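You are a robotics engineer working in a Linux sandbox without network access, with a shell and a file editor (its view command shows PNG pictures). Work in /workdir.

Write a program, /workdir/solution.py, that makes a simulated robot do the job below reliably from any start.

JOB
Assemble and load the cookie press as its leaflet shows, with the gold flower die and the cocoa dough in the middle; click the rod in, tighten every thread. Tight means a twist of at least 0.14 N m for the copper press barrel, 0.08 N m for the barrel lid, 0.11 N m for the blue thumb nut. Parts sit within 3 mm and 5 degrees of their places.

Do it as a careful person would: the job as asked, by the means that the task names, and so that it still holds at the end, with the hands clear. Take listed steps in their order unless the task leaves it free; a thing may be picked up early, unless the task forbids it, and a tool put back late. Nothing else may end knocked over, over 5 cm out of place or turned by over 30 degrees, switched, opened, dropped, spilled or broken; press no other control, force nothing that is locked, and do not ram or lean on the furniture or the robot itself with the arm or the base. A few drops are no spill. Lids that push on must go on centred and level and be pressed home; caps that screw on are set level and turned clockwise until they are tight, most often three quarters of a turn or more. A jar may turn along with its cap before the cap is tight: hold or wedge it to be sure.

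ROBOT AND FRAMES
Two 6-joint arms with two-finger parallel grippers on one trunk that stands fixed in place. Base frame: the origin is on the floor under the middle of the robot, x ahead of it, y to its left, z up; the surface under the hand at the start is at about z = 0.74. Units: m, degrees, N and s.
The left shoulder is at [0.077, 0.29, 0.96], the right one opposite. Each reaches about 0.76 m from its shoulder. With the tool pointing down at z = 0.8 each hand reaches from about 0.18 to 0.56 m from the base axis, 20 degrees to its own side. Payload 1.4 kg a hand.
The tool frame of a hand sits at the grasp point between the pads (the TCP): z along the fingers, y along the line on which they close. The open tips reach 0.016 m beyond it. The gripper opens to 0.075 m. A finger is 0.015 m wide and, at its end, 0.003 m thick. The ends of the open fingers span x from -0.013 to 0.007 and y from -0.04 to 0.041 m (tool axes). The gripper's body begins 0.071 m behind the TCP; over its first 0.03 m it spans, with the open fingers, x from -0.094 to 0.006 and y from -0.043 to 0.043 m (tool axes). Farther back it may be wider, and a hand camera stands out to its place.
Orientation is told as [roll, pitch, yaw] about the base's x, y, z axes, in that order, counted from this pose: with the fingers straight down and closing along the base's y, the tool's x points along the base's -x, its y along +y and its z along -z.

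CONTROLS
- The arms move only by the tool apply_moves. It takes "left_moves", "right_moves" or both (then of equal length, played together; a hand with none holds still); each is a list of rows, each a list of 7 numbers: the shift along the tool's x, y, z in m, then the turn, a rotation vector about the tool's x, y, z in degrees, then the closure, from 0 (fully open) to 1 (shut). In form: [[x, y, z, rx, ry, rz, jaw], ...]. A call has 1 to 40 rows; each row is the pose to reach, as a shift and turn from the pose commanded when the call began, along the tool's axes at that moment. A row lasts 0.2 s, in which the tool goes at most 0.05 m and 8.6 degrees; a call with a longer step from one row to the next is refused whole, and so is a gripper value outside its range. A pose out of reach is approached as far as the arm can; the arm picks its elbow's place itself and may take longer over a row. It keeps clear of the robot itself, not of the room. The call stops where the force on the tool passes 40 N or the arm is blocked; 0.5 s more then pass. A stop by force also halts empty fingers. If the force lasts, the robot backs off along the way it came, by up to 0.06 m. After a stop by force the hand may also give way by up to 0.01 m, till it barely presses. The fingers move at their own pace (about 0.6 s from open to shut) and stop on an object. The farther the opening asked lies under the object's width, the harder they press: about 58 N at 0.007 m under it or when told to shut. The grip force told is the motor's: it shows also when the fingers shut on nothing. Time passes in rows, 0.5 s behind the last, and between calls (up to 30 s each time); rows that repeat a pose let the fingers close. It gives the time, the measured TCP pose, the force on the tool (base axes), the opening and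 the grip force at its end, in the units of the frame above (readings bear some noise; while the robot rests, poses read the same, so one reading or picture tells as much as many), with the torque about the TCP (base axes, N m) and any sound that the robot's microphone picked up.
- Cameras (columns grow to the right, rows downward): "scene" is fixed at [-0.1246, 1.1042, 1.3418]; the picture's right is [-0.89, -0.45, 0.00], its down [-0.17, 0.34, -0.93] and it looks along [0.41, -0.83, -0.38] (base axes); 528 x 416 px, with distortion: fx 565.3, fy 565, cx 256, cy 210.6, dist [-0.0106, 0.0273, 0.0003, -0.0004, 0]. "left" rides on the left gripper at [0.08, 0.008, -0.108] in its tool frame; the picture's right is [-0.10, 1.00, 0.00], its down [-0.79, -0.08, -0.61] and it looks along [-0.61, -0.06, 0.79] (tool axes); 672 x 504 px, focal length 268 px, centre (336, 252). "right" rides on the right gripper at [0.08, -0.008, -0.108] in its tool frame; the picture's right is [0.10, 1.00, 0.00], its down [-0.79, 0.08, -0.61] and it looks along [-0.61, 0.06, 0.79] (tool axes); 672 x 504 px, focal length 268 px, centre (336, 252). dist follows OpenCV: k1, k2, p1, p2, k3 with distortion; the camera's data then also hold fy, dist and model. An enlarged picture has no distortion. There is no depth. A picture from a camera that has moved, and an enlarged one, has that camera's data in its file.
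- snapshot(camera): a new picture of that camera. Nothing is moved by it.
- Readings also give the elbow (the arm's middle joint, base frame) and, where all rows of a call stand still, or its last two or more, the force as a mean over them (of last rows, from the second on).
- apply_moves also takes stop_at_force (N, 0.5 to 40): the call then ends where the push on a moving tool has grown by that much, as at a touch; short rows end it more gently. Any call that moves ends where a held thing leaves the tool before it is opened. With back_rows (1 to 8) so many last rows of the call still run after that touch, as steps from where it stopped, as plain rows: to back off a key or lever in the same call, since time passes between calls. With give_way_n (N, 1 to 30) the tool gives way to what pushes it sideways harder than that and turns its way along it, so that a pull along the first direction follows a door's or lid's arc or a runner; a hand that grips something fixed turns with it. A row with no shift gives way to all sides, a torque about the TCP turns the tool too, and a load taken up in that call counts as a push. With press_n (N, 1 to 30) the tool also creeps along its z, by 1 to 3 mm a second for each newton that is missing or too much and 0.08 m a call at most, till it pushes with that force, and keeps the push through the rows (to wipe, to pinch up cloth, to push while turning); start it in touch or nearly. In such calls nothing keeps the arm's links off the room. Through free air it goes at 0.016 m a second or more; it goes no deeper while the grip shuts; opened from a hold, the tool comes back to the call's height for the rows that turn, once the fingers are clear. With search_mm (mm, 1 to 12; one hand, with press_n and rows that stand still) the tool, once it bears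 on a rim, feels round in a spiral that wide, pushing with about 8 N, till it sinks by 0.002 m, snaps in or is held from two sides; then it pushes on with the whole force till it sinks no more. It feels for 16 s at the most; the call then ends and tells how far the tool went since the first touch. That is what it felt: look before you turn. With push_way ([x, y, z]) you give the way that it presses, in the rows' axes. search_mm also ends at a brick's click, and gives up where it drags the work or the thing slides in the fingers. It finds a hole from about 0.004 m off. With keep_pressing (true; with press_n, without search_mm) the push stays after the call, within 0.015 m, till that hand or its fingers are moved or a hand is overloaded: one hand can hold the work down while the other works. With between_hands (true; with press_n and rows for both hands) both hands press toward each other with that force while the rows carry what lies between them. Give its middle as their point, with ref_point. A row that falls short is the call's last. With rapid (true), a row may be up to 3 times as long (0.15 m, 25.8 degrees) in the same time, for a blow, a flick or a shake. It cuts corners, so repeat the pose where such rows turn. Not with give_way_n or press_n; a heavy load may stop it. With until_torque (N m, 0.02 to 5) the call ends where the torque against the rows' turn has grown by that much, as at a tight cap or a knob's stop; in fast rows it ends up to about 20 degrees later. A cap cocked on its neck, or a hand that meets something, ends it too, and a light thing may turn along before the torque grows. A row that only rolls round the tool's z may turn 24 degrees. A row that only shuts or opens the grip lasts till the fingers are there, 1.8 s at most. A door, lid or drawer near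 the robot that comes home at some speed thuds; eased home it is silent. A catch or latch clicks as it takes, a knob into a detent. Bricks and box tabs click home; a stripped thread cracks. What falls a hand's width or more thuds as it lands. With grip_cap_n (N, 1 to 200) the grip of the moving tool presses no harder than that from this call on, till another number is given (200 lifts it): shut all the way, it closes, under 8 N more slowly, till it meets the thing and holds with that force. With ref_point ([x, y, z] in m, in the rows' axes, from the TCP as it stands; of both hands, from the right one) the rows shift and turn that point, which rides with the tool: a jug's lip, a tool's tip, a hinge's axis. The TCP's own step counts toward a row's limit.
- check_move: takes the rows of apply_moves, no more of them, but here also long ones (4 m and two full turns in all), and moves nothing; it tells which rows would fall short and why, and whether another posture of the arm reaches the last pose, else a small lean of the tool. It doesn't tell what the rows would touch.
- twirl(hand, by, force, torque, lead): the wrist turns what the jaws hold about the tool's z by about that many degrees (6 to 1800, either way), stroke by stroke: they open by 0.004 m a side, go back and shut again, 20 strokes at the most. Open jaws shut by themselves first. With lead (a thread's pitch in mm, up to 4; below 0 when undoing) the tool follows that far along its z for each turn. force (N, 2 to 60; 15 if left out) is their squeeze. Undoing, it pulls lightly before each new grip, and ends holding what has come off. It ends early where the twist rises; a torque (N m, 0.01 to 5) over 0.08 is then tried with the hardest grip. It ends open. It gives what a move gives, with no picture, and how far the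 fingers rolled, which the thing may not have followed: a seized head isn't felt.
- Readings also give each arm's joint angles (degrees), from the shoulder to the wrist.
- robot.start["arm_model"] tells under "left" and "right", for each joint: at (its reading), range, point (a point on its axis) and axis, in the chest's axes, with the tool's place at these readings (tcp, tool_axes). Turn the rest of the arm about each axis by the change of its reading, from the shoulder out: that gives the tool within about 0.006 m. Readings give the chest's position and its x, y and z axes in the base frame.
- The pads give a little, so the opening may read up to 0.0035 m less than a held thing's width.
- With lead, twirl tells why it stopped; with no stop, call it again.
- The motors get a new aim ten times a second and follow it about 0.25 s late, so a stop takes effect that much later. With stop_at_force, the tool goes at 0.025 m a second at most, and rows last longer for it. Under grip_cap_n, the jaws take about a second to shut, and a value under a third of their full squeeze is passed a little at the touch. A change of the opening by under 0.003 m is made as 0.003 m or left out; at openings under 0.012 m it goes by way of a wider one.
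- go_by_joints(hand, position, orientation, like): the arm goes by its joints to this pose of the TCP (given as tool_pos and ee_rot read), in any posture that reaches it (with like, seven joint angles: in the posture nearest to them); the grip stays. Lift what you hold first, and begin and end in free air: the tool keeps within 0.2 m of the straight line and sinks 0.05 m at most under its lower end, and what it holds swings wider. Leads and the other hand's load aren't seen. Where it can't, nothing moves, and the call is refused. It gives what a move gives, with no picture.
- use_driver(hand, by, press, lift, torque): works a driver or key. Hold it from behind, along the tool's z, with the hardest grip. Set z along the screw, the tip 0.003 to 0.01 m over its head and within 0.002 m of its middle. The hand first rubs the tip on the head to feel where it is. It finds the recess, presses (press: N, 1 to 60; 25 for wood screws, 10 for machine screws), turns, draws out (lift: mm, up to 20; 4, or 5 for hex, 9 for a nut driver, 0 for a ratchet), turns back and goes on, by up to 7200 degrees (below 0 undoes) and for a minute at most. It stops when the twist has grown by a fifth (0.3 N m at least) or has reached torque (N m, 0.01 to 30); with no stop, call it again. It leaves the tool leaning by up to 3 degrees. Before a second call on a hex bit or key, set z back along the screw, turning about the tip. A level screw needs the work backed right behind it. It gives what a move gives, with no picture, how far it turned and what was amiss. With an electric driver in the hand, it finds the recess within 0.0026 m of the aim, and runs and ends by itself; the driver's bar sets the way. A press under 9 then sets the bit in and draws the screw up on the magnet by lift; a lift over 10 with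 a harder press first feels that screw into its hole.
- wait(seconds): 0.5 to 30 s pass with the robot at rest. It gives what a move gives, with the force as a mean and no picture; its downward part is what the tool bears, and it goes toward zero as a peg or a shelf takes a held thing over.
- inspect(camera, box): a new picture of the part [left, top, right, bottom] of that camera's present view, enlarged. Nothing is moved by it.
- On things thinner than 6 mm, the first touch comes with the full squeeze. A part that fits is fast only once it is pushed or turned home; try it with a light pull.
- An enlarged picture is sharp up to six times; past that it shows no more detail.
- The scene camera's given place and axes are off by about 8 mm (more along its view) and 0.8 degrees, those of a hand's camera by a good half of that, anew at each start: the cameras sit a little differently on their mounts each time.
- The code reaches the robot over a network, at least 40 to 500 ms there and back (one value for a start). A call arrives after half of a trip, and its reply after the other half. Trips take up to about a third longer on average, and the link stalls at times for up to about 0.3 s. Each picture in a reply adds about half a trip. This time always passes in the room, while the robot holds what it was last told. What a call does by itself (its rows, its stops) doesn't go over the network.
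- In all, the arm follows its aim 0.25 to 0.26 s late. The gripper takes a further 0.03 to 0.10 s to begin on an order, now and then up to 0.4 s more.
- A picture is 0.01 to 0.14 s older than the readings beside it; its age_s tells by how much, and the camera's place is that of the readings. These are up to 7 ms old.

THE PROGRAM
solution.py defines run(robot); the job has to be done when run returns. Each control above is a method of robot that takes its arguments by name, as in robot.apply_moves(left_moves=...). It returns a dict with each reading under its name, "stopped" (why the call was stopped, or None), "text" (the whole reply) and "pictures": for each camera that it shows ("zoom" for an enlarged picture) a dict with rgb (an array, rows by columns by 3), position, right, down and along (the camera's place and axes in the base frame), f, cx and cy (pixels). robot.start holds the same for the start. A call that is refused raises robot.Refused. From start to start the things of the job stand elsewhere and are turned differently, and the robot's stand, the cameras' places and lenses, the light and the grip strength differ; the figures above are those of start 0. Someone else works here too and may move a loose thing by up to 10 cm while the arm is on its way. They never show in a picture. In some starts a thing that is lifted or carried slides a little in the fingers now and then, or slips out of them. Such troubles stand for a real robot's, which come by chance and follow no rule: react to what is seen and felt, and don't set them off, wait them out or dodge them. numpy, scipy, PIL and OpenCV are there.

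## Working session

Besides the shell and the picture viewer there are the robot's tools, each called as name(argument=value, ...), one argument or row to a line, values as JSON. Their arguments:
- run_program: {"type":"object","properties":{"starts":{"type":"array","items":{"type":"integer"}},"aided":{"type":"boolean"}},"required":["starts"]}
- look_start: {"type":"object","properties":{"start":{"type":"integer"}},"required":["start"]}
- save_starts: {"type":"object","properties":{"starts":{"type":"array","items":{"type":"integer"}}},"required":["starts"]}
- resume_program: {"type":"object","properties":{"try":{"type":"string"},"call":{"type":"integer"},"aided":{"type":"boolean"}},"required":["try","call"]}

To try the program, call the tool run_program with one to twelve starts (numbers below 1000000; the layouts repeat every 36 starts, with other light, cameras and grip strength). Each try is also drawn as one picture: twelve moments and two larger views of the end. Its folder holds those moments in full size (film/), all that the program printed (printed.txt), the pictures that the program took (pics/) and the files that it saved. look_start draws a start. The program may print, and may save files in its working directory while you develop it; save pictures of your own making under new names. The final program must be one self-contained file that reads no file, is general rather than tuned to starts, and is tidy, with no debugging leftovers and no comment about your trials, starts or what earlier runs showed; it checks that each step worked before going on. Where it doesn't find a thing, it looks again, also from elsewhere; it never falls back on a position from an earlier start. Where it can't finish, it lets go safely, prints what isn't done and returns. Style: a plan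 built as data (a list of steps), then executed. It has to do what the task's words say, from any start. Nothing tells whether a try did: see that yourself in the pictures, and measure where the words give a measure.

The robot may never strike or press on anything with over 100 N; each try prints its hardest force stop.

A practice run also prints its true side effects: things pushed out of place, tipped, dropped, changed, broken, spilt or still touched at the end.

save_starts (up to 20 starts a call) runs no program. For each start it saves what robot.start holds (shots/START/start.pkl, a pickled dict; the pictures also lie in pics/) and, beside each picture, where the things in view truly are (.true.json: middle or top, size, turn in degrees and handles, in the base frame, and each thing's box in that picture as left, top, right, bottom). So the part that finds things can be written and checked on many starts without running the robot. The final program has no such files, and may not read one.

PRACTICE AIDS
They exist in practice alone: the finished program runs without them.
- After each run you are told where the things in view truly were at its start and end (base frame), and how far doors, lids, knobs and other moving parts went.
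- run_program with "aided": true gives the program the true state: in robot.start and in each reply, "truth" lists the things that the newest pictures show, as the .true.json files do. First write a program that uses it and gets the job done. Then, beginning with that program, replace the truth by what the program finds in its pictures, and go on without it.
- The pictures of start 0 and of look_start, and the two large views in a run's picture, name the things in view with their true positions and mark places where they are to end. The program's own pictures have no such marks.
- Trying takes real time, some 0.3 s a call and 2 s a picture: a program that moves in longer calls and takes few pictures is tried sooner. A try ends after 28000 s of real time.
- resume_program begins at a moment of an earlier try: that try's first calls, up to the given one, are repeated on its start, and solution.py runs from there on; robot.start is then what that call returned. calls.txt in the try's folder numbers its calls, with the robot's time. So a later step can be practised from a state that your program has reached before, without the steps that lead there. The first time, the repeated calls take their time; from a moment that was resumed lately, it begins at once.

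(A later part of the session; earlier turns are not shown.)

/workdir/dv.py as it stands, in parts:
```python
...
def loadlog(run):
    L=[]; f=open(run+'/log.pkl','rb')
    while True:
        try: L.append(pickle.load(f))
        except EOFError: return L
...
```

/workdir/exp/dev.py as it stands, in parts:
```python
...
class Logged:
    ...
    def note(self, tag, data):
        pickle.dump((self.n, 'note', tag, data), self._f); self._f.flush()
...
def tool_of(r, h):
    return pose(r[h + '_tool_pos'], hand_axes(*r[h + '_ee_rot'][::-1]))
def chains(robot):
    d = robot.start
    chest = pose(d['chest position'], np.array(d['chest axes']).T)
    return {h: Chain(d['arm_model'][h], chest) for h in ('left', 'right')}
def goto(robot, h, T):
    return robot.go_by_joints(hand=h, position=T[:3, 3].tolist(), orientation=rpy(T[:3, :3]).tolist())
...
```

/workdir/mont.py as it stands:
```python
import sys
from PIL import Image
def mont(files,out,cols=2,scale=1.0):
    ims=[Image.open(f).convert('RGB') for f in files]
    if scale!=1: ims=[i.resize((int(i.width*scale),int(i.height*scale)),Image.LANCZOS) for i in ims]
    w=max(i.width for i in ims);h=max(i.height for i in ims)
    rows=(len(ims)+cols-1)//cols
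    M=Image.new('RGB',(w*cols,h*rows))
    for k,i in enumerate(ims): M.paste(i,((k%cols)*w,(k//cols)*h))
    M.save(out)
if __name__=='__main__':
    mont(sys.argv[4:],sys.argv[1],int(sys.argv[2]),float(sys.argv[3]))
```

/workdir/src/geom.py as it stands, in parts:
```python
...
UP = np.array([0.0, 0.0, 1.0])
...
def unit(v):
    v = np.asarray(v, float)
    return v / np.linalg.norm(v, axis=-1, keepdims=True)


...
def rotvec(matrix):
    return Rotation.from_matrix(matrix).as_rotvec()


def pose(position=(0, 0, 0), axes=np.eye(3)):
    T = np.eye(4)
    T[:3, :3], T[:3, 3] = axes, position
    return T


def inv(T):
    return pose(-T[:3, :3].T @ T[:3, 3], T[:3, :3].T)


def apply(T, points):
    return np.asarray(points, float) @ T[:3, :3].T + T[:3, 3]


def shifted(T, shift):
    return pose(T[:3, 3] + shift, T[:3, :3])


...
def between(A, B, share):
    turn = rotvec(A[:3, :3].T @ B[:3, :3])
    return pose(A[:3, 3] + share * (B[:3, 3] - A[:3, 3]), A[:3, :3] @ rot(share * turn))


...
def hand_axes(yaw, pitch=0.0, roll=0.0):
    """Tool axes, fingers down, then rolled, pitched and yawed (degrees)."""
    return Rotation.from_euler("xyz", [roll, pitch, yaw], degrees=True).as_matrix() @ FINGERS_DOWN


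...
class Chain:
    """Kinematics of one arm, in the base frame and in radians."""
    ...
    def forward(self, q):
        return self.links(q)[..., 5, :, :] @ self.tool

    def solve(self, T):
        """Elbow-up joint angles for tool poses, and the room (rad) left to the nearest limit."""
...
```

```bash
cd /workdir
cat > exp/e4.py <<'E'
def row(A,B,jaw):
    D=inv(A)@B; return list(D[:3,3])+list(np.degrees(rotvec(D[:3,:3])))+[jaw]
def run(robot):
    robot = Logged(robot); C = chains(robot)
    goto(robot, 'right', pose([0.25, -0.42, 0.96], hand_axes(0)))
    h='left'; c=C[h]
    T=pose([0.36,0.12,0.9],hand_axes(-30)); goto(robot,h,T); q0=c.solve(T)[0]; cmd=T
    def go(dq,rows=1,hold=0):
        nonlocal cmd
        B=c.forward(q0+np.radians(dq)); rs=[row(cmd,between(cmd,B,(k+1)/rows),0) for k in range(rows)]
        r=robot.apply_moves(left_moves=rs+[rs[-1]]*hold); cmd=B
        print('%.1f'%r['t'],np.round(dq,2)[0],np.round(np.degrees(c.solve(tool_of(r,h))[0]-q0),2),r['left_ft_force'],r['left_torque'])
    def wait(s):
        r=robot.wait(seconds=s); print('%.1f'%r['t'],'wait',np.round(np.degrees(c.solve(tool_of(r,h))[0]-q0),2),r['left_mean force'])
    wait(0.5); wait(2)
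    for a in list(np.arange(0,2.1,0.2))+list(np.arange(1.8,-1.3,-0.2)): go(np.ones(6)*a)
    wait(1); wait(5)
    go(np.ones(6)*3,1); wait(1); go(np.ones(6)*-3,2); wait(1); go(np.ones(6)*3,10); wait(1); go(np.ones(6)*-3,10); wait(1)
    go(np.ones(6)*-2.2); wait(1); wait(10)
E
cat src/geom.py exp/dev.py exp/e4.py > solution.py
```

```text
(no output)
```

run_program(
  starts=[0],
)

```text
start 0: the program crashed; ended at 37 s after 34 calls; force stops 0; side effects: none; picture: runs/007_start0/film.png
truly, at the start (base frame, m): cookie press foot middle [0.433, 0.132, 0.756], turned 97.0 degrees; flower die middle [0.393, 0.33, 0.763], turned -88.0 degrees; honey dough round middle [0.402, -0.089, 0.759], turned -92.0 degrees; cocoa dough round middle [0.342, -0.051, 0.759], turned -92.0 degrees; honey dough round middle [0.34, -0.122, 0.759], turned -92.0 degrees; press piston middle [0.25, 0.153, 0.753], turned 9.0 degrees; press handle middle [0.322, 0.085, 0.746], turned 58.0 degrees; copper press barrel middle [0.524, 0.199, 0.765], turned -90.0 degrees; piston rod middle [0.506, -0.034, 0.795], turned -83.0 degrees; barrel lid middle [0.543, 0.08, 0.751], turned -148.0 degrees; blue thumb nut middle [0.255, 0.093, 0.748], turned -69.0 degrees; dough plate middle [0.362, -0.088, 0.746], turned -92.0 degrees; star die middle [0.313, 0.327, 0.763], turned -88.0 degrees; rod holder middle [0.506, -0.034, 0.756], turned -83.0 degrees; die holder middle [0.393, 0.33, 0.75], turned -88.0 degrees; ribbon die middle [0.473, 0.334, 0.763], turned -88.0 degrees
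truly, at the end (base frame, m): cookie press foot middle [0.433, 0.132, 0.756], turned 97.0 degrees; flower die middle [0.393, 0.33, 0.763], turned -88.0 degrees; honey dough round middle [0.402, -0.089, 0.759], turned -92.0 degrees; cocoa dough round middle [0.342, -0.051, 0.759], turned -92.0 degrees; honey dough round middle [0.34, -0.122, 0.759], turned -92.0 degrees; press piston middle [0.25, 0.153, 0.753], turned 9.0 degrees; press handle middle [0.322, 0.085, 0.746], turned 58.0 degrees; copper press barrel middle [0.524, 0.199, 0.765], turned -90.0 degrees; piston rod middle [0.506, -0.034, 0.795], turned -83.0 degrees; barrel lid middle [0.543, 0.08, 0.751], turned -148.0 degrees; blue thumb nut middle [0.255, 0.093, 0.748], turned -69.0 degrees; rod holder middle [0.506, -0.034, 0.756], turned -83.0 degrees; star die middle [0.313, 0.327, 0.763], turned -88.0 degrees; dough plate middle [0.362, -0.088, 0.746], turned -92.0 degrees; die holder middle [0.393, 0.33, 0.75], turned -88.0 degrees; ribbon die middle [0.473, 0.334, 0.763], turned -88.0 degrees
-0.01, 0.0]
14.9 1.8 [1.48 1.32 1.42 1.71 1.33 1.37] [-0.7, 1.3, -0.4] [-0.01, -0.01, -0.03]
15.8 2.0 [1.72 1.4  1.64 1.63 1.6  1.62] [1.2, 0.6, 0.8] [-0.02, -0.02, -0.01]
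16.6 1.8 [1.72 1.58 1.51 1.88 1.59 1.61] [1.5, 0.0, 0.7] [0.02, 0.01, 0.01]
17.5 1.6 [1.63 1.56 1.55 1.86 1.5  1.52] [-1.7, 0.7, 0.0] [-0.01, -0.05, 0.01]
18.4 1.4 [1.68 1.5  1.6  1.67 1.6  1.57] [1.0, 0.2, 0.3] [0.01, 0.06, -0.03]
19.2 1.2 [1.49 1.55 1.5  1.42 1.51 1.58] [0.6, 0.1, -0.9] [0.01, 0.01, 0.02]
20.1 1.0 [1.27 1.63 1.18 1.35 1.33 1.47] [-2.0, 0.8, -0.5] [0.04, 0.02, 0.01]
20.9 0.8 [1.18 1.6  0.93 1.32 1.25 1.47] [-1.2, 1.2, -1.5] [0.0, 0.0, -0.03]
21.8 0.6 [0.98 1.5  0.84 1.   1.07 1.38] [-0.3, -0.2, -0.9] [0.06, 0.0, 0.03]
22.6 0.4 [0.77 1.42 0.46 0.95 0.92 0.77] [-1.5, 1.0, -1.1] [0.05, -0.02, 0.02]
23.5 0.2 [0.55 1.23 0.52 0.67 0.54 0.65] [-1.1, 0.4, -0.5] [0.06, 0.03, 0.02]
24.3 0.0 [ 0.33  0.57  0.4  -0.06  0.48  0.53] [1.1, -0.3, -0.4] [0.04, -0.02, 0.01]
25.2 -0.2 [ 0.07  0.42  0.3  -0.01  0.49  0.37] [1.3, -0.5, -0.6] [0.04, -0.01, 0.03]
26.0 -0.4 [-0.12  0.21  0.3  -0.51  0.2  -0.22] [-0.9, -0.3, -1.2] [-0.03, 0.01, 0.02]
26.9 -0.6 [-0.4  -0.14  0.34 -0.7  -0.1  -0.3 ] [-0.8, -0.7, -1.2] [0.03, -0.04, 0.01]
27.8 -0.8 [-0.69 -0.24  0.02 -0.69 -0.29 -0.49] [0.2, -0.4, -0.6] [0.03, 0.02, 0.02]
28.6 -1.0 [-0.87 -0.24 -0.27 -0.79 -0.59 -0.47] [-1.9, 0.0, -1.3] [0.05, 0.02, 0.01]
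29.5 -1.2 [-1.1  -0.58 -0.36 -1.16 -0.91 -1.1 ] [1.5, -1.4, -0.8] [-0.02, 0.02, 0.03]
31.1 wait [-1.17 -0.58 -0.39 -1.13 -1.01 -1.07] [0.92, -0.78, -0.28]
36.8 wait [-1.19 -0.63 -0.39 -1.17 -1.01 -1.09] [0.82, -0.83, -0.66]
Traceback (most recent call last):
  File "solution.py", line 202, in run
    go(np.ones(6)*3,1); wait(1); go(np.ones(6)*-3,2); wait(1); go(np.ones(6)*3,10); wait(1); go(np.ones(6)*-3,10); wait(1)
    ~~^^^^^^^^^^^^^^^^
  File "solution.py", line 195, in go
    r=robot.apply_moves(left_moves=rs+[rs[-1]]*hold); cmd=B
  File "solution.py", line 169, in call
    r = f(**kw); self.n += 1; self._put(name, kw, r); return r
Refused: row 1 steps farther than a row can; nothing moved
```

```bash
cd /workdir; cat runs/007_start0/printed.txt
```

```text
3.7 wait [-0.2  -1.01  1.16  0.04 -0.2   0.5 ] [-2.73, 1.88, -0.61]
6.3 wait [-0.19 -1.05  1.18 -0.04 -0.2   0.51] [-2.47, 1.82, -0.42]
7.2 0.0 [-0.18 -1.04  1.16 -0.03 -0.2   0.52] [-2.5, 1.3, 0.2] [-0.02, 0.07, -0.04]
8.1 0.2 [-0.07 -0.47  0.72  0.05 -0.21  0.53] [-1.2, 1.2, -0.7] [0.01, 0.01, 0.01]
8.9 0.4 [ 0.17 -0.26  0.8   0.16 -0.02  0.57] [-1.0, 1.8, 0.2] [-0.01, 0.03, -0.05]
9.8 0.6 [ 0.44 -0.07  0.69  0.28  0.18  0.54] [0.0, 0.3, -0.4] [-0.03, 0.03, -0.01]
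10.6 0.8 [ 0.7  -0.    0.72  0.29  0.57  0.7 ] [-0.4, -0.2, 1.0] [-0.04, 0.05, -0.03]
11.5 1.0 [0.84 0.47 1.07 0.58 0.74 0.74] [-0.5, 0.8, 0.8] [-0.01, -0.01, -0.06]
12.3 1.2 [0.87 0.65 1.08 0.79 0.73 0.77] [-1.0, 1.3, 0.7] [-0.04, -0.03, 0.0]
13.2 1.4 [1.12 0.83 1.15 0.95 0.91 0.92] [-0.2, 1.1, 1.5] [-0.04, 0.01, -0.02]
14.1 1.6 [1.26 0.91 1.48 1.15 1.08 1.15] [0.1, 0.7, 0.9] [-0.06, -0.01, 0.0]
14.9 1.8 [1.48 1.32 1.42 1.71 1.33 1.37] [-0.7, 1.3, -0.4] [-0.01, -0.01, -0.03]
15.8 2.0 [1.72 1.4  1.64 1.63 1.6  1.62] [1.2, 0.6, 0.8] [-0.02, -0.02, -0.01]
16.6 1.8 [1.72 1.58 1.51 1.88 1.59 1.61] [1.5, 0.0, 0.7] [0.02, 0.01, 0.01]
17.5 1.6 [1.63 1.56 1.55 1.86 1.5  1.52] [-1.7, 0.7, 0.0] [-0.01, -0.05, 0.01]
18.4 1.4 [1.68 1.5  1.6  1.67 1.6  1.57] [1.0, 0.2, 0.3] [0.01, 0.06, -0.03]
19.2 1.2 [1.49 1.55 1.5  1.42 1.51 1.58] [0.6, 0.1, -0.9] [0.01, 0.01, 0.02]
20.1 1.0 [1.27 1.63 1.18 1.35 1.33 1.47] [-2.0, 0.8, -0.5] [0.04, 0.02, 0.01]
20.9 0.8 [1.18 1.6  0.93 1.32 1.25 1.47] [-1.2, 1.2, -1.5] [0.0, 0.0, -0.03]
21.8 0.6 [0.98 1.5  0.84 1.   1.07 1.38] [-0.3, -0.2, -0.9] [0.06, 0.0, 0.03]
22.6 0.4 [0.77 1.42 0.46 0.95 0.92 0.77] [-1.5, 1.0, -1.1] [0.05, -0.02, 0.02]
23.5 0.2 [0.55 1.23 0.52 0.67 0.54 0.65] [-1.1, 0.4, -0.5] [0.06, 0.03, 0.02]
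24.3 0.0 [ 0.33  0.57  0.4  -0.06  0.48  0.53] [1.1, -0.3, -0.4] [0.04, -0.02, 0.01]
25.2 -0.2 [ 0.07  0.42  0.3  -0.01  0.49  0.37] [1.3, -0.5, -0.6] [0.04, -0.01, 0.03]
26.0 -0.4 [-0.12  0.21  0.3  -0.51  0.2  -0.22] [-0.9, -0.3, -1.2] [-0.03, 0.01, 0.02]
26.9 -0.6 [-0.4  -0.14  0.34 -0.7  -0.1  -0.3 ] [-0.8, -0.7, -1.2] [0.03, -0.04, 0.01]
27.8 -0.8 [-0.69 -0.24  0.02 -0.69 -0.29 -0.49] [0.2, -0.4, -0.6] [0.03, 0.02, 0.02]
28.6 -1.0 [-0.87 -0.24 -0.27 -0.79 -0.59 -0.47] [-1.9, 0.0, -1.3] [0.05, 0.02, 0.01]
29.5 -1.2 [-1.1  -0.58 -0.36 -1.16 -0.91 -1.1 ] [1.5, -1.4, -0.8] [-0.02, 0.02, 0.03]
31.1 wait [-1.17 -0.58 -0.39 -1.13 -1.01 -1.07] [0.92, -0.78, -0.28]
36.8 wait [-1.19 -0.63 -0.39 -1.17 -1.01 -1.09] [0.82, -0.83, -0.66]
Traceback (most recent call last):
  File "solution.py", line 202, in run
    go(np.ones(6)*3,1); wait(1); go(np.ones(6)*-3,2); wait(1); go(np.ones(6)*3,10); wait(1); go(np.ones(6)*-3,10); wait(1)
    ~~^^^^^^^^^^^^^^^^
  File "solution.py", line 195, in go
    r=robot.apply_moves(left_moves=rs+[rs[-1]]*hold); cmd=B
  File "solution.py", line 169, in call
    r = f(**kw); self.n += 1; self._put(name, kw, r); return r
Refused: row 1 steps farther than a row can; nothing moved
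```

```bash
cd /workdir; cat > exp/e4.py <<'E'
def row(A,B,jaw):
    D=inv(A)@B; return list(D[:3,3])+list(np.degrees(rotvec(D[:3,:3])))+[jaw]
def run(robot):
    robot = Logged(robot); C = chains(robot)
    np.set_printoptions(precision=2)
    goto(robot, 'right', pose([0.25, -0.42, 0.96], hand_axes(0)))
    h='left'; c=C[h]
    T=pose([0.36,0.12,0.9],hand_axes(-30)); goto(robot,h,T); cmd=T
    def show(tag,r,goal):
        M=tool_of(r,h); print('%.1f'%r['t'],tag,'err',(M[:3,3]-goal[:3,3])*1000,'q',np.degrees(c.solve(M)[0]-c.solve(goal)[0]),r['left_ft_force'],r['stopped'] or '')
        return M
    def go(tag,poses,jaw=0,goal=None,**kw):
        nonlocal cmd
        r=robot.apply_moves(left_moves=[row(cmd,B,jaw) for B in poses],**kw); cmd=poses[-1]
        return show(tag,r,cmd if goal is None else goal)
    show('wait',robot.wait(seconds=1),T)
    go('hold1',[T]); go('hold5',[T]*5); go('hold20',[T]*20); go('jaw',[T],0.3); go('jaw',[T],0.0); go('hold5',[T]*5)
    def line(A,B,n): return [between(A,B,(k+1)/n) for k in range(n)]
    for k in range(3):
        A=shifted(T,[0.03,0.02,0.02]); go('away',line(cmd,A,2)); go('back slow',line(cmd,T,15)); go('hold',[T]*3)
    for amp in (0.2,1):
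      for k in range(2):
        go('away',line(cmd,A,2)); go('back',line(cmd,T,2))
        go('tiny wiggle %g'%amp,[shifted(T,[0,0,0.001*amp*(-1)**k]) for k in range(20)]+[T])
    q=c.solve(T)[0]; d=np.radians([.35,1,1,.6,.6,.55])
    for k in range(4):
        go('away',line(cmd,A,2)); go('back',line(cmd,T,2))
        go('dither',[c.forward(q+d*a*(-1)**(i//2)) for i,a in enumerate(np.linspace(1.3,0.5,20))]+[T])
    for k in range(2):
        go('away',line(cmd,A,2)); M=go('back',line(cmd,T,2))
        for i in range(6): M=go('fb',[T@inv(M)@cmd],goal=T)
E
cat src/geom.py exp/dev.py exp/e4.py > solution.py
```

```text
(no output)
```

run_program(
  starts=[0],
)

```text
start 0: the program ran to its end; ended at 104 s after 58 calls; force stops 0; side effects: none; picture: runs/008_start0/film.png
truly, at the start (base frame, m): cookie press foot middle [0.433, 0.132, 0.756], turned 97.0 degrees; flower die middle [0.393, 0.33, 0.763], turned -88.0 degrees; honey dough round middle [0.402, -0.089, 0.759], turned -92.0 degrees; cocoa dough round middle [0.342, -0.051, 0.759], turned -92.0 degrees; honey dough round middle [0.34, -0.122, 0.759], turned -92.0 degrees; press piston middle [0.25, 0.153, 0.753], turned 9.0 degrees; press handle middle [0.322, 0.085, 0.746], turned 58.0 degrees; copper press barrel middle [0.524, 0.199, 0.765], turned -90.0 degrees; piston rod middle [0.506, -0.034, 0.795], turned -83.0 degrees; barrel lid middle [0.543, 0.08, 0.751], turned -148.0 degrees; blue thumb nut middle [0.255, 0.093, 0.748], turned -69.0 degrees; dough plate middle [0.362, -0.088, 0.746], turned -92.0 degrees; star die middle [0.313, 0.327, 0.763], turned -88.0 degrees; rod holder middle [0.506, -0.034, 0.756], turned -83.0 degrees; die holder middle [0.393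, 0.33, 0.75], turned -88.0 degrees; ribbon die middle [0.473, 0.334, 0.763], turned -88.0 degrees
truly, at the end (base frame, m): cookie press foot middle [0.433, 0.132, 0.756], turned 97.0 degrees; flower die middle [0.393, 0.33, 0.763], turned -88.0 degrees; honey dough round middle [0.402, -0.089, 0.759], turned -92.0 degrees; cocoa dough round middle [0.342, -0.051, 0.759], turned -92.0 degrees; honey dough round middle [0.34, -0.122, 0.759], turned -92.0 degrees; press piston middle [0.25, 0.153, 0.753], turned 9.0 degrees; press handle middle [0.322, 0.085, 0.746], turned 58.0 degrees; copper press barrel middle [0.524, 0.199, 0.765], turned -90.0 degrees; piston rod middle [0.506, -0.034, 0.795], turned -83.0 degrees; barrel lid middle [0.543, 0.08, 0.751], turned -148.0 degrees; blue thumb nut middle [0.255, 0.093, 0.748], turned -69.0 degrees; star die middle [0.313, 0.327, 0.763], turned -88.0 degrees; rod holder middle [0.506, -0.034, 0.756], turned -83.0 degrees; dough plate middle [0.362, -0.088, 0.746], turned -92.0 degrees; die holder middle [0.393, 0.33, 0.75], turned -88.0 degrees; ribbon die middle [0.473, 0.334, 0.763], turned -88.0 degrees
0.1] 
62.0 away err [-2.  -2.1  3.5] q [ 0.31 -0.79  0.34 -0.04 -0.13  0.51] [-4.2, 0.6, -0.5] 
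63.0 back err [ 0.7  3.6 -1.5] q [-0.58  0.28  0.01  0.2  -0.2  -0.68] [3.5, -1.0, 0.2] 
67.9 dither err [ 1.9 -1.5  1. ] q [ 0.08 -0.09 -0.2  -0.31  0.11  0.18] [3.5, -1.1, -0.4] 
69.0 away err [-1.8 -1.6  0.8] q [ 0.31 -0.75  0.89 -0.65  0.07  0.61] [-3.9, 1.8, -1.1] 
70.0 back err [ 0.3  0.9 -3.2] q [-0.14  0.59 -0.06 -0.03 -0.01 -0.14] [3.4, -1.2, 0.8] 
74.9 dither err [ 0.1  0.2 -0.1] q [-0.04  0.    0.02 -0.02  0.    0.06] [-0.6, 0.6, -0.6] 
75.9 away err [-2.3 -1.5  1.4] q [ 0.33 -0.68  0.68 -0.31  0.08  0.63] [-4.1, 1.8, -0.2] 
77.0 back err [ 1.5  0.4 -2.8] q [-0.16  1.05 -0.82  0.47 -0.01 -0.16] [3.1, -1.9, 0.5] 
81.9 dither err [ 1.9 -0.7  2.3] q [-0.01 -0.14 -0.4   0.05  0.11 -0.01] [0.4, 0.5, 1.0] 
82.9 away err [-2.7  0.4 -0.3] q [ 0.13 -0.82  1.31 -0.69  0.09  0.33] [-4.9, 1.4, -0.2] 
84.0 back err [ 1.1  1.7 -3.1] q [-0.24  0.94 -0.56  0.42  0.09 -0.34] [5.3, -2.7, -0.4] 
88.9 dither err [-1.1 -0.9 -2.1] q [ 0.2   0.19  0.24 -0.23 -0.    0.1 ] [-1.6, 1.4, -0.2] 
90.0 away err [-3.6 -0.8  0.2] q [ 0.32 -0.9   1.31 -0.62  0.09  0.72] [-3.8, 0.3, -1.6] 
91.2 back err [ 1.3  0.  -4.8] q [-0.1   1.25 -0.64  0.19 -0.01 -0.1 ] [4.4, -1.9, -0.1] 
92.1 fb err [0.1 0.5 1.6] q [-0.07 -0.3   0.05  0.05  0.   -0.07] [3.7, -1.8, -0.5] 
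92.9 fb err [-0.2  0.4  1.1] q [-0.03 -0.33  0.2  -0.08  0.   -0.03] [3.7, -2.1, 0.7] 
93.8 fb err [-1.2  0.7  0.3] q [ 0.04 -0.32  0.42 -0.09  0.1   0.04] [-1.8, 1.7, -1.0] 
94.7 fb err [-0.8  0.2  0.7] q [ 0.04 -0.3   0.28 -0.08  0.    0.04] [-2.0, 1.4, -1.3] 
95.5 fb err [-0.4 -0.1  1.2] q [ 0.04 -0.31  0.16 -0.05  0.    0.04] [-1.4, 2.0, -1.4] 
96.3 fb err [ 0.3 -0.4  1.3] q [ 0.03 -0.25  0.02 -0.07  0.    0.03] [-1.2, 0.6, -0.2] 
97.4 away err [-2.5 -0.7  2.7] q [ 0.25 -1.04  0.91 -0.37  0.07  0.45] [-4.4, 1.1, -1.2] 
98.5 back err [ 0.   0.5 -2.8] q [-0.05  0.46  0.02 -0.08 -0.   -0.15] [3.1, -1.1, 0.2] 
99.3 fb err [-0.5  0.7 -2.5] q [-0.03  0.43  0.02  0.05 -0.01 -0.23] [0.9, -0.3, -0.6] 
100.4 fb err [-0.1 -0.5  1. ] q [ 0.06 -0.2   0.04 -0.04  0.    0.16] [4.2, -1.8, -0.2] 
101.2 fb err [ 0.2 -0.5  1.1] q [ 0.03 -0.25  0.06 -0.12  0.01  0.23] [2.4, -1.0, -0.1] 
102.1 fb err [-0.6  0.4  1.4] q [-0.03 -0.13 -0.11  0.34 -0.    0.17] [-1.5, 1.1, -0.9] 
103.0 fb err [ 0.3 -0.1  1.2] q [ 0.03 -0.18 -0.04  0.02  0.1   0.03] [1.5, 0.3, -0.3] 
103.8 fb err [0.1 0.1 1.1] q [-0.03 -0.14 -0.06  0.1   0.    0.07] [-0.8, 0.2, 0.1]
```

```bash
cd /workdir; cat runs/008_start0/printed.txt | grep -v away
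```

```text
4.2 wait err [-3.7  2.9  1.4] q [-0.25 -0.91  1.08  0.02 -0.2   0.45] [-2.8, 1.6, 0.3] 
5.1 hold1 err [-3.6  2.9  1.4] q [-0.26 -0.89  1.06  0.03 -0.2   0.44] [-3.1, 1.5, 0.1] 
6.7 hold5 err [-3.5  2.7  1.5] q [-0.24 -0.86  0.98  0.07 -0.2   0.46] [-3.4, 1.3, 0.2] 
11.4 hold20 err [-3.1  2.3  1.3] q [-0.22 -0.82  0.95 -0.04 -0.2   0.48] [-2.2, 1.6, -1.0] 
12.4 jaw err [-0.8  1.   1.8] q [-0.23 -0.45  0.25  0.1  -0.2   0.47] [-1.9, 2.1, -1.8] 
13.5 jaw err [-0.4  0.7  1.7] q [-0.22 -0.43  0.23  0.   -0.2   0.48] [-0.7, 0.7, 0.0] 
15.1 hold5 err [-0.4  0.7  1.7] q [-0.22 -0.43  0.23  0.   -0.2   0.48] [-0.4, 0.3, 0.3] 
19.9 back slow err [ 0.7  0.8 -2.2] q [-0.24  0.72 -0.48  0.35 -0.21 -0.24] [2.4, -0.5, 0.2] 
21.1 hold err [ 0.6  0.8 -2.1] q [-0.23  0.7  -0.47  0.36 -0.21 -0.23] [2.2, -0.6, -0.1] 
25.8 back slow err [ 0.9  0.9 -3.1] q [-0.27  0.79 -0.38  0.18 -0.21 -0.27] [2.2, -1.4, -0.5] 
27.1 hold err [ 0.8  0.9 -3.1] q [-0.26  0.78 -0.35  0.17 -0.21 -0.26] [2.0, -0.6, 0.2] 
31.8 back slow err [ 1.3  1.  -3.2] q [-0.31  0.86 -0.46  0.2  -0.21 -0.31] [3.5, -1.4, 0.1] 
33.0 hold err [ 1.2  1.  -3.3] q [-0.3   0.85 -0.42  0.16 -0.21 -0.3 ] [1.6, -1.4, 0.6] 
35.2 back err [ 0.5  1.2 -3.5] q [-0.26  0.51  0.11 -0.22 -0.2  -0.36] [3.8, -3.2, 0.3] 
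40.0 tiny wiggle 0.2 err [ 0.   0.9 -3.4] q [-0.19  0.54  0.06 -0.1  -0.2  -0.29] [1.2, 0.1, 0.1] 
42.1 back err [ 0.7 -1.6 -2.9] q [ 0.07  1.03 -0.79  0.35 -0.21 -0.03] [2.7, -1.7, 1.3] 
47.0 tiny wiggle 0.2 err [ 0.  -0.6 -3.4] q [-0.01  0.71 -0.2  -0.01 -0.21 -0.01] [0.9, -1.5, -0.2] 
49.1 back err [ 2.   2.3 -5.2] q [-0.51  0.85  0.   -0.36 -0.2  -0.61] [3.2, -1.6, 1.1] 
54.0 tiny wiggle 1 err [-0.6  0.8 -3.6] q [-0.14  0.45  0.25 -0.2  -0.21 -0.14] [0.8, 0.6, -1.7] 
56.1 back err [ 1.3  1.9 -3.7] q [-0.41  0.69 -0.1  -0.09 -0.2  -0.51] [4.1, -1.3, 0.1] 
60.9 tiny wiggle 1 err [ 0.   0.5 -2.8] q [-0.15  0.36  0.15 -0.22 -0.2  -0.15] [1.9, -0.6, 0.1] 
63.0 back err [ 0.7  3.6 -1.5] q [-0.58  0.28  0.01  0.2  -0.2  -0.68] [3.5, -1.0, 0.2] 
67.9 dither err [ 1.9 -1.5  1. ] q [ 0.08 -0.09 -0.2  -0.31  0.11  0.18] [3.5, -1.1, -0.4] 
70.0 back err [ 0.3  0.9 -3.2] q [-0.14  0.59 -0.06 -0.03 -0.01 -0.14] [3.4, -1.2, 0.8] 
74.9 dither err [ 0.1  0.2 -0.1] q [-0.04  0.    0.02 -0.02  0.    0.06] [-0.6, 0.6, -0.6] 
77.0 back err [ 1.5  0.4 -2.8] q [-0.16  1.05 -0.82  0.47 -0.01 -0.16] [3.1, -1.9, 0.5] 
81.9 dither err [ 1.9 -0.7  2.3] q [-0.01 -0.14 -0.4   0.05  0.11 -0.01] [0.4, 0.5, 1.0] 
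84.0 back err [ 1.1  1.7 -3.1] q [-0.24  0.94 -0.56  0.42  0.09 -0.34] [5.3, -2.7, -0.4] 
88.9 dither err [-1.1 -0.9 -2.1] q [ 0.2   0.19  0.24 -0.23 -0.    0.1 ] [-1.6, 1.4, -0.2] 
91.2 back err [ 1.3  0.  -4.8] q [-0.1   1.25 -0.64  0.19 -0.01 -0.1 ] [4.4, -1.9, -0.1] 
92.1 fb err [0.1 0.5 1.6] q [-0.07 -0.3   0.05  0.05  0.   -0.07] [3.7, -1.8, -0.5] 
92.9 fb err [-0.2  0.4  1.1] q [-0.03 -0.33  0.2  -0.08  0.   -0.03] [3.7, -2.1, 0.7] 
93.8 fb err [-1.2  0.7  0.3] q [ 0.04 -0.32  0.42 -0.09  0.1   0.04] [-1.8, 1.7, -1.0] 
94.7 fb err [-0.8  0.2  0.7] q [ 0.04 -0.3   0.28 -0.08  0.    0.04] [-2.0, 1.4, -1.3] 
95.5 fb err [-0.4 -0.1  1.2] q [ 0.04 -0.31  0.16 -0.05  0.    0.04] [-1.4, 2.0, -1.4] 
96.3 fb err [ 0.3 -0.4  1.3] q [ 0.03 -0.25  0.02 -0.07  0.    0.03] [-1.2, 0.6, -0.2] 
98.5 back err [ 0.   0.5 -2.8] q [-0.05  0.46  0.02 -0.08 -0.   -0.15] [3.1, -1.1, 0.2] 
99.3 fb err [-0.5  0.7 -2.5] q [-0.03  0.43  0.02  0.05 -0.01 -0.23] [0.9, -0.3, -0.6] 
100.4 fb err [-0.1 -0.5  1. ] q [ 0.06 -0.2   0.04 -0.04  0.    0.16] [4.2, -1.8, -0.2] 
101.2 fb err [ 0.2 -0.5  1.1] q [ 0.03 -0.25  0.06 -0.12  0.01  0.23] [2.4, -1.0, -0.1] 
102.1 fb err [-0.6  0.4  1.4] q [-0.03 -0.13 -0.11  0.34 -0.    0.17] [-1.5, 1.1, -0.9] 
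103.0 fb err [ 0.3 -0.1  1.2] q [ 0.03 -0.18 -0.04  0.02  0.1   0.03] [1.5, 0.3, -0.3] 
103.8 fb err [0.1 0.1 1.1] q [-0.03 -0.14 -0.06  0.1   0.    0.07] [-0.8, 0.2, 0.1] 
```

```bash
cd /workdir; cat > t4.py <<'E'
from dv import *
np.set_printoptions(precision=2)
def tool_of(r, h): return pose(r[h + '_tool_pos'], hand_axes(*r[h + '_ee_rot'][::-1]))
L=loadlog('runs/007_start0'); d=L[0][3]; chest=pose(d['chest position'],np.array(d['chest axes']).T); c=Chain(d['arm_model']['left'],chest)
for n,name,kw,r in L[3:24]:
    q=np.array(r['left_joint angles'])[[0,1,3,4,5,6]]; F=c.forward(np.radians(q)); M=tool_of(r,'left')
    print(q,(M[:3,3]-F[:3,3])*1000,np.degrees(rotvec(M[:3,:3]@F[:3,:3].T)),r['chest position'])
D=pickle.load(open('runs/005_start0/cams.pkl','rb'))
for h in ('left','right'):
  c=Chain(d['arm_model'][h],chest)
  A=[];B=[];Cc=[]
  for e in D:
    if e[0]!=h: continue
    r=e[1]; F=c.forward(np.radians(np.array(r[h+'_joint angles'])[[0,1,3,4,5,6]])); M=tool_of(r,h)
    f=lambda X:np.r_[X[:3,3]*1000,np.degrees(rotvec(X[:3,:3]))]
    A.append(f(inv(F)@M)); B.append(f(inv(F)@e[3])); Cc.append(f(inv(M)@e[3]))
  print('F-M',np.std(A,0),np.mean(A,0),'F-cam',np.std(B,0),'M-cam',np.std(Cc,0),np.mean(Cc,0))
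E
python3 t4.py
```

```text
[30.6 27.7 87.9 64.5 89.8  1.4] [-0.42  0.11 -0.14] [ 0.04  0.08 -0.1 ] [-0.0, -0.0002, 0.9601]
[30.7 27.7 87.9 64.5 89.8  1.4] [ 0.09  0.42 -0.04] [-0.01 -0.01  0.  ] [-0.0, -0.0002, 0.9601]
[30.7 27.8 87.9 64.5 89.8  1.4] [0.17 0.27 0.52] [-0.06 -0.09  0.  ] [-0.0, -0.0002, 0.9601]
[30.8 28.2 87.5 64.6 89.8  1.4] [ 0.25  0.11 -0.29] [-0.01 -0.    0.  ] [-0.0, -0.0002, 0.9601]
[31.  28.5 87.4 64.8 90.   1.4] [-0.28  0.11 -0.49] [-0.02  0.01  0.  ] [-0.0, -0.0002, 0.9601]
[31.3 28.7 87.5 64.8 90.2  1.4] [ 0.28 -0.02  0.4 ] [-0.07 -0.07  0.  ] [-0.0, -0.0002, 0.9601]
[31.5 28.7 87.5 64.8 90.6  1.6] [-0.12 -0.15 -0.1 ] [-0.02  0.03 -0.1 ] [-0.0, -0.0002, 0.9601]
[31.7 29.2 87.7 65.2 90.8  1.6] [-0.23  0.18 -0.56] [-0.04  0.05  0.  ] [-0.0, -0.0002, 0.9601]
[31.7 29.4 87.8 65.4 90.8  1.6] [ 0.02 -0.25 -0.09] [-0.11 -0.03  0.  ] [-0.0, -0.0002, 0.9601]
[32.  29.5 88.  65.4 90.9  1.7] [0.22 0.17 0.03] [0.02 0.01 0.1 ] [-0.0, -0.0002, 0.9601]
[32.1 29.6 88.3 65.6 91.1  2. ] [-0.04  0.04  0.06] [-0.    0.04 -0.  ] [-0.0, -0.0002, 0.9601]
[32.3 30.  88.3 66.2 91.3  2.2] [ 0.36 -0.2   0.12] [-0.   -0.06 -0.01] [-0.0, -0.0002, 0.9601]
[32.6 30.2 88.3 66.2 91.6  2.4] [-0.1   0.34  0.01] [-0.02 -0.03  0.09] [-0.0, -0.0002, 0.9601]
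[32.6 30.3 88.3 66.4 91.5  2.4] [0.36 0.38 0.04] [ 0.06 -0.08  0.08] [-0.0, -0.0002, 0.9601]
[32.5 30.3 88.2 66.5 91.5  2.4] [ 0.06  0.24 -0.39] [-0.03 -0.03 -0.01] [-0.0, -0.0002, 0.9601]
[32.5 30.3 88.3 66.3 91.6  2.5] [ 0.19 -0.07  0.05] [-0.08 -0.1  -0.11] [-0.0, -0.0002, 0.9601]
[32.3 30.3 88.3 66.  91.5  2.4] [ 0.35 -0.32  0.18] [-0.06 -0.12 -0.01] [-0.0, -0.0002, 0.9601]
[32.2 30.3 88.  65.8 91.3  2.3] [ 0.28  0.59 -0.05] [0.05 0.03 0.09] [-0.0, -0.0002, 0.9601]
[32.1 30.3 87.7 65.8 91.3  2.3] [ 0.05  0.42 -0.11] [-0.02  0.07  0.1 ] [-0.0, -0.0002, 0.9601]
[31.9 30.2 87.6 65.5 91.1  2.3] [ 0.13  0.51 -0.18] [-0.01  0.05 -0.  ] [-0.0, -0.0002, 0.9601]
[31.6 30.1 87.2 65.5 90.9  1.6] [-0.03  0.07 -0.36] [ 0.03  0.01 -0.  ] [-0.0, -0.0002, 0.9601]
F-M [0.28 0.26 0.25 0.05 0.05 0.04] [-0.01  0.07  0.09 -0.   -0.   -0.  ] F-cam [0.3  0.25 0.22 0.07 0.06 0.04] M-cam [0.18 0.2  0.15 0.07 0.08 0.05] [  79.78    7.87 -107.48  -28.47  -31.43   91.79]
F-M [0.26 0.22 0.28 0.04 0.06 0.04] [-0.06  0.1   0.11  0.01 -0.    0.02] F-cam [0.39 0.45 0.28 0.09 0.05 0.05] M-cam [0.38 0.47 0.15 0.09 0.05 0.03] [  80.16   -8.09 -108.07  -30.59  -27.79   81.06]
```

```bash
cd /workdir
cat > exp/e5.py <<'E'
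def run(robot):
    robot = Logged(robot); C = chains(robot)
    goto(robot, 'right', pose([0.25, -0.42, 0.96], hand_axes(0)))
    goto(robot, 'left', pose([0.28, 0.55, 0.83], hand_axes(0)))
    for jaw in (0,0.3,0.6,0.9):
        r=robot.apply_moves(left_moves=[[0,0,0,0,0,0,jaw]]*3); print(r['left_width'])
        robot.snapshot(camera='left'); robot.inspect(camera='left',box=[224,160,448,328])
    robot.apply_moves(left_moves=[[0,0,0,0,0,0,0.3]]*3)
    goto(robot,'right',pose([0.33,-0.17,0.93],hand_axes(90,-25)))
    for yaw in (0,-45,-75,45,100):
        goto(robot,'left',pose([0.33,0.12,0.93],hand_axes(yaw)))
        robot.wait(seconds=0.5); robot.snapshot(camera='right')
    print(robot.n)
E
cat src/geom.py exp/dev.py exp/e5.py > solution.py
```

```text
(no output)
```

run_program(
  starts=[0],
)

```text
start 0: the program crashed; ended at 25 s after 29 calls; force stops 0; side effects: none; picture: runs/009_start0/film.png
truly, at the start (base frame, m): cookie press foot middle [0.433, 0.132, 0.756], turned 97.0 degrees; flower die middle [0.393, 0.33, 0.763], turned -88.0 degrees; honey dough round middle [0.402, -0.089, 0.759], turned -92.0 degrees; cocoa dough round middle [0.342, -0.051, 0.759], turned -92.0 degrees; honey dough round middle [0.34, -0.122, 0.759], turned -92.0 degrees; press piston middle [0.25, 0.153, 0.753], turned 9.0 degrees; press handle middle [0.322, 0.085, 0.746], turned 58.0 degrees; copper press barrel middle [0.524, 0.199, 0.765], turned -90.0 degrees; piston rod middle [0.506, -0.034, 0.795], turned -83.0 degrees; barrel lid middle [0.543, 0.08, 0.751], turned -148.0 degrees; blue thumb nut middle [0.255, 0.093, 0.748], turned -69.0 degrees; dough plate middle [0.362, -0.088, 0.746], turned -92.0 degrees; star die middle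 [0.313, 0.327, 0.763], turned -88.0 degrees; rod holder middle [0.506, -0.034, 0.756], turned -83.0 degrees; die holder middle [0.393, 0.33, 0.75], turned -88.0 degrees; ribbon die middle [0.473, 0.334, 0.763], turned -88.0 degrees
truly, at the end (base frame, m): cookie press foot middle [0.433, 0.132, 0.756], turned 97.0 degrees; flower die middle [0.393, 0.33, 0.763], turned -88.0 degrees; honey dough round middle [0.402, -0.089, 0.759], turned -92.0 degrees; cocoa dough round middle [0.342, -0.051, 0.759], turned -92.0 degrees; honey dough round middle [0.34, -0.122, 0.759], turned -92.0 degrees; press piston middle [0.25, 0.153, 0.753], turned 9.0 degrees; press handle middle [0.322, 0.085, 0.746], turned 58.0 degrees; copper press barrel middle [0.524, 0.199, 0.765], turned -90.0 degrees; piston rod middle [0.506, -0.034, 0.795], turned -83.0 degrees; barrel lid middle [0.543, 0.08, 0.751], turned -148.0 degrees; blue thumb nut middle [0.255, 0.093, 0.748], turned -69.0 degrees; dough plate middle [0.362, -0.088, 0.746], turned -92.0 degrees; star die middle [0.313, 0.327, 0.763], turned -88.0 degrees; rod holder middle [0.506, -0.034, 0.756], turned -83.0 degrees; die holder middle [0.393, 0.33, 0.75], turned -88.0 degrees; ribbon die middle [0.473, 0.334, 0.763], turned -88.0 degrees
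0.0751
0.0529
0.03
0.0081
Traceback (most recent call last):
  File "solution.py", line 195, in run
    goto(robot,'left',pose([0.33,0.12,0.93],hand_axes(yaw)))
    ~~~~^^^^^^^^^^^^^^^^^^^^^^^^^^^^^^^^^^^^^^^^^^^^^^^^^^^^
  File "solution.py", line 178, in goto
    return robot.go_by_joints(hand=h, position=T[:3, 3].tolist(), orientation=rpy(T[:3, :3]).tolist())
           ~~~~~~~~~~~~~~~~~~^^^^^^^^^^^^^^^^^^^^^^^^^^^^^^^^^^^^^^^^^^^^^^^^^^^^^^^^^^^^^^^^^^^^^^^^^
  File "solution.py", line 169, in call
    r = f(**kw); self.n += 1; self._put(name, kw, r); return r
Refused: it found no way there; nothing moved
```

```bash
cd /workdir; R=runs/009_start0; cat $R/printed.txt; ls $R/pics/*png | xargs -n1 basename | tr '\n' ' '; python3 mont.py v/a.png 2 1 $R/pics/*zoom.png;  python3 mont.py v/b.png 3 0.75 $(ls $R/pics/*right.png | tail -5) $(ls $R/pics/*left.png | tail -2 | head -1)
```

```text
0.0751
0.0529
0.03
0.0081
Traceback (most recent call last):
  File "solution.py", line 195, in run
    goto(robot,'left',pose([0.33,0.12,0.93],hand_axes(yaw)))
    ~~~~^^^^^^^^^^^^^^^^^^^^^^^^^^^^^^^^^^^^^^^^^^^^^^^^^^^^
  File "solution.py", line 178, in goto
    return robot.go_by_joints(hand=h, position=T[:3, 3].tolist(), orientation=rpy(T[:3, :3]).tolist())
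           ~~~~~~~~~~~~~~~~~~^^^^^^^^^^^^^^^^^^^^^^^^^^^^^^^^^^^^^^^^^^^^^^^^^^^^^^^^^^^^^^^^^^^^^^^^^
  File "solution.py", line 169, in call
    r = f(**kw); self.n += 1; self._put(name, kw, r); return r
Refused: it found no way there; nothing moved
000_left.png 000_right.png 000_scene.png 004_left.png 005_zoom.png 008_left.png 009_zoom.png 011_left.png 012_zoom.png 014_left.png 015_zoom.png 021_right.png 025_right.png 028_right.png 032_right.png 
```

View /workdir/v/a.png

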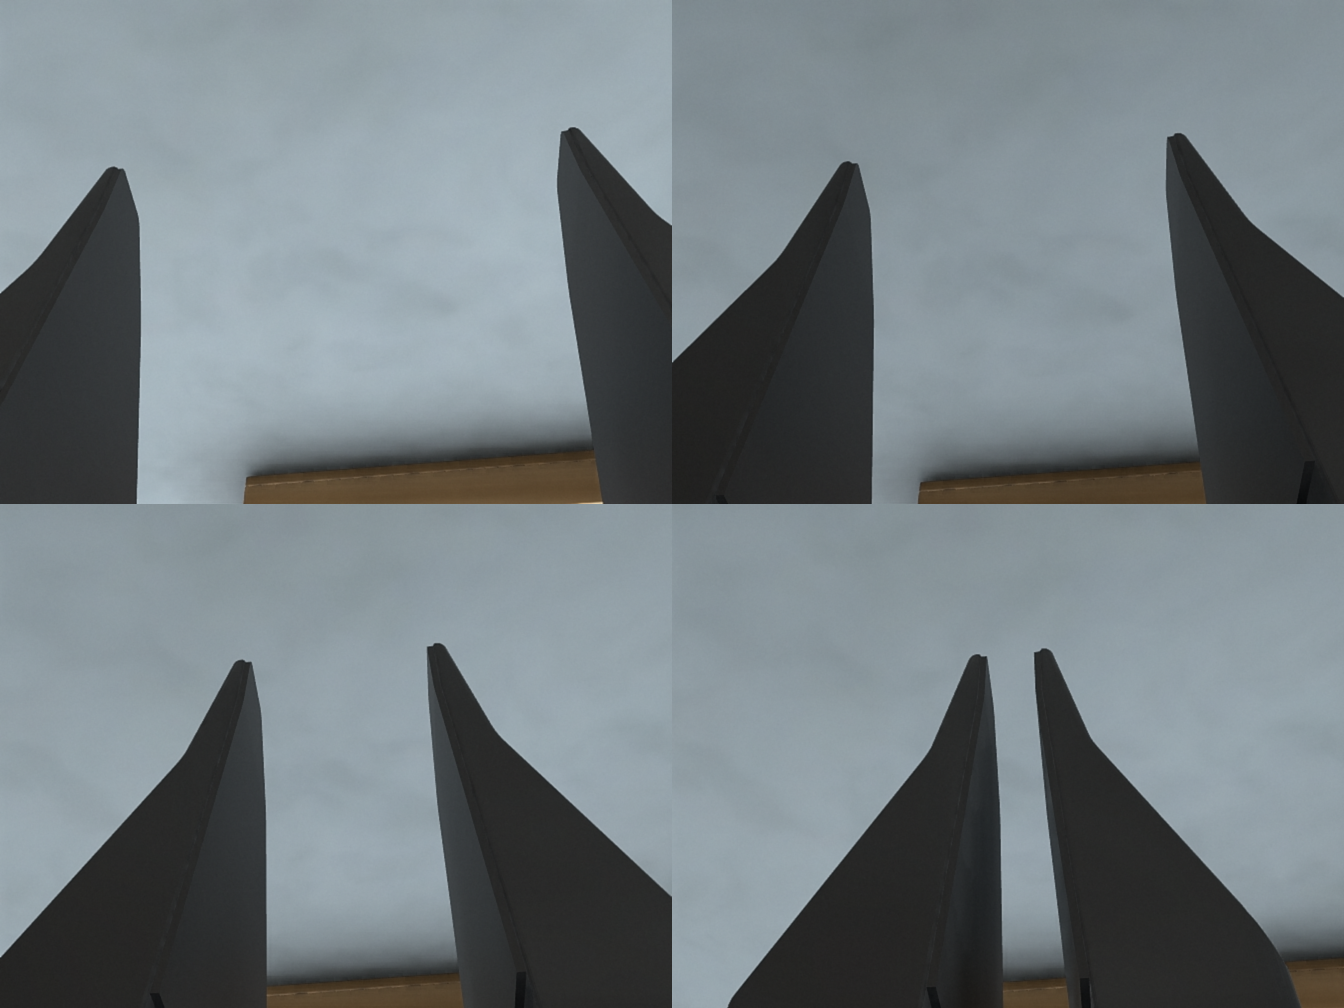

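View /workdir/v/b.png

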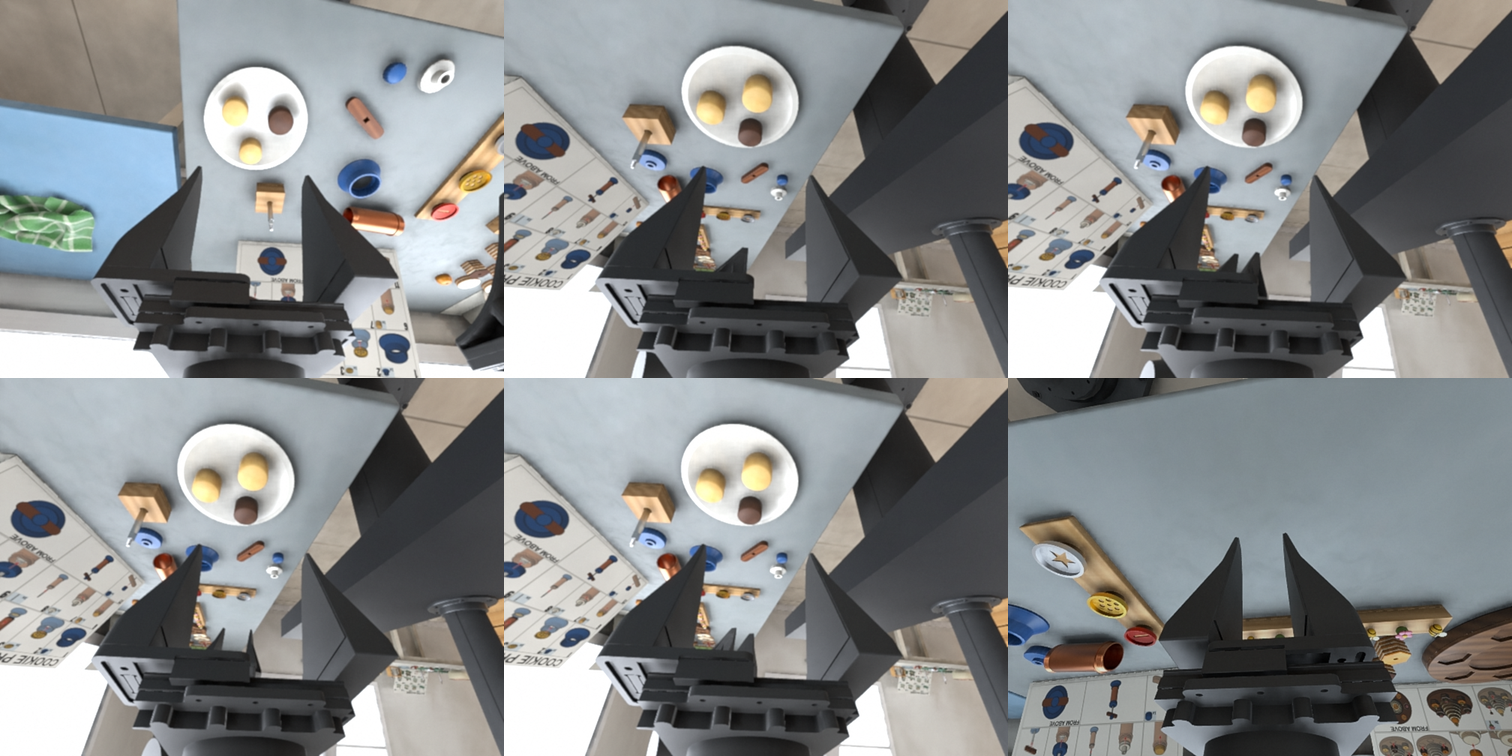

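```bash
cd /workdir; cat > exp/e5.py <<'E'
def run(robot):
    robot = Logged(robot); C = chains(robot)
    goto(robot, 'right', pose([0.25, -0.42, 0.96], hand_axes(0)))
    S=robot.start['pictures']['scene']; P=np.array([0.33,0.45,0.88]); 
    w=unit(P+[0,0,0.08]-S['position']); down=unit(-UP-w*(w@-UP))
    robot.apply_moves(left_moves=[[0,0,0,0,0,0,0.0]]*3)
    for k,y in enumerate([-w,w,np.cross(down,w),-np.cross(down,w)]):
        T=pose(P,np.array([np.cross(y,down),y,down]).T); print(k,np.degrees(C['left'].solve(T)[0]))
        try: goto(robot,'left',T)
        except robot.Refused as e: print(e); continue
        r=robot.wait(seconds=0.5); M=tool_of(r,'left'); robot.note('T',M)
        for c,size in (([-0.02,0,-0.12],0.34),([-0.02,0,-0.04],0.14)):
            v=apply(M,c)-S['position']; z=v@S['along']; u=S['cx']+S['f']*(v@S['right'])/z; x=S['cy']+S['f']*(v@S['down'])/z; s=S['f']*size/z/2
            robot.inspect(camera='scene',box=[int(u-s*1.27),int(x-s),int(u+s*1.27),int(x+s)])
E
cat src/geom.py exp/dev.py exp/e5.py > solution.py
```

```text
(no output)
```

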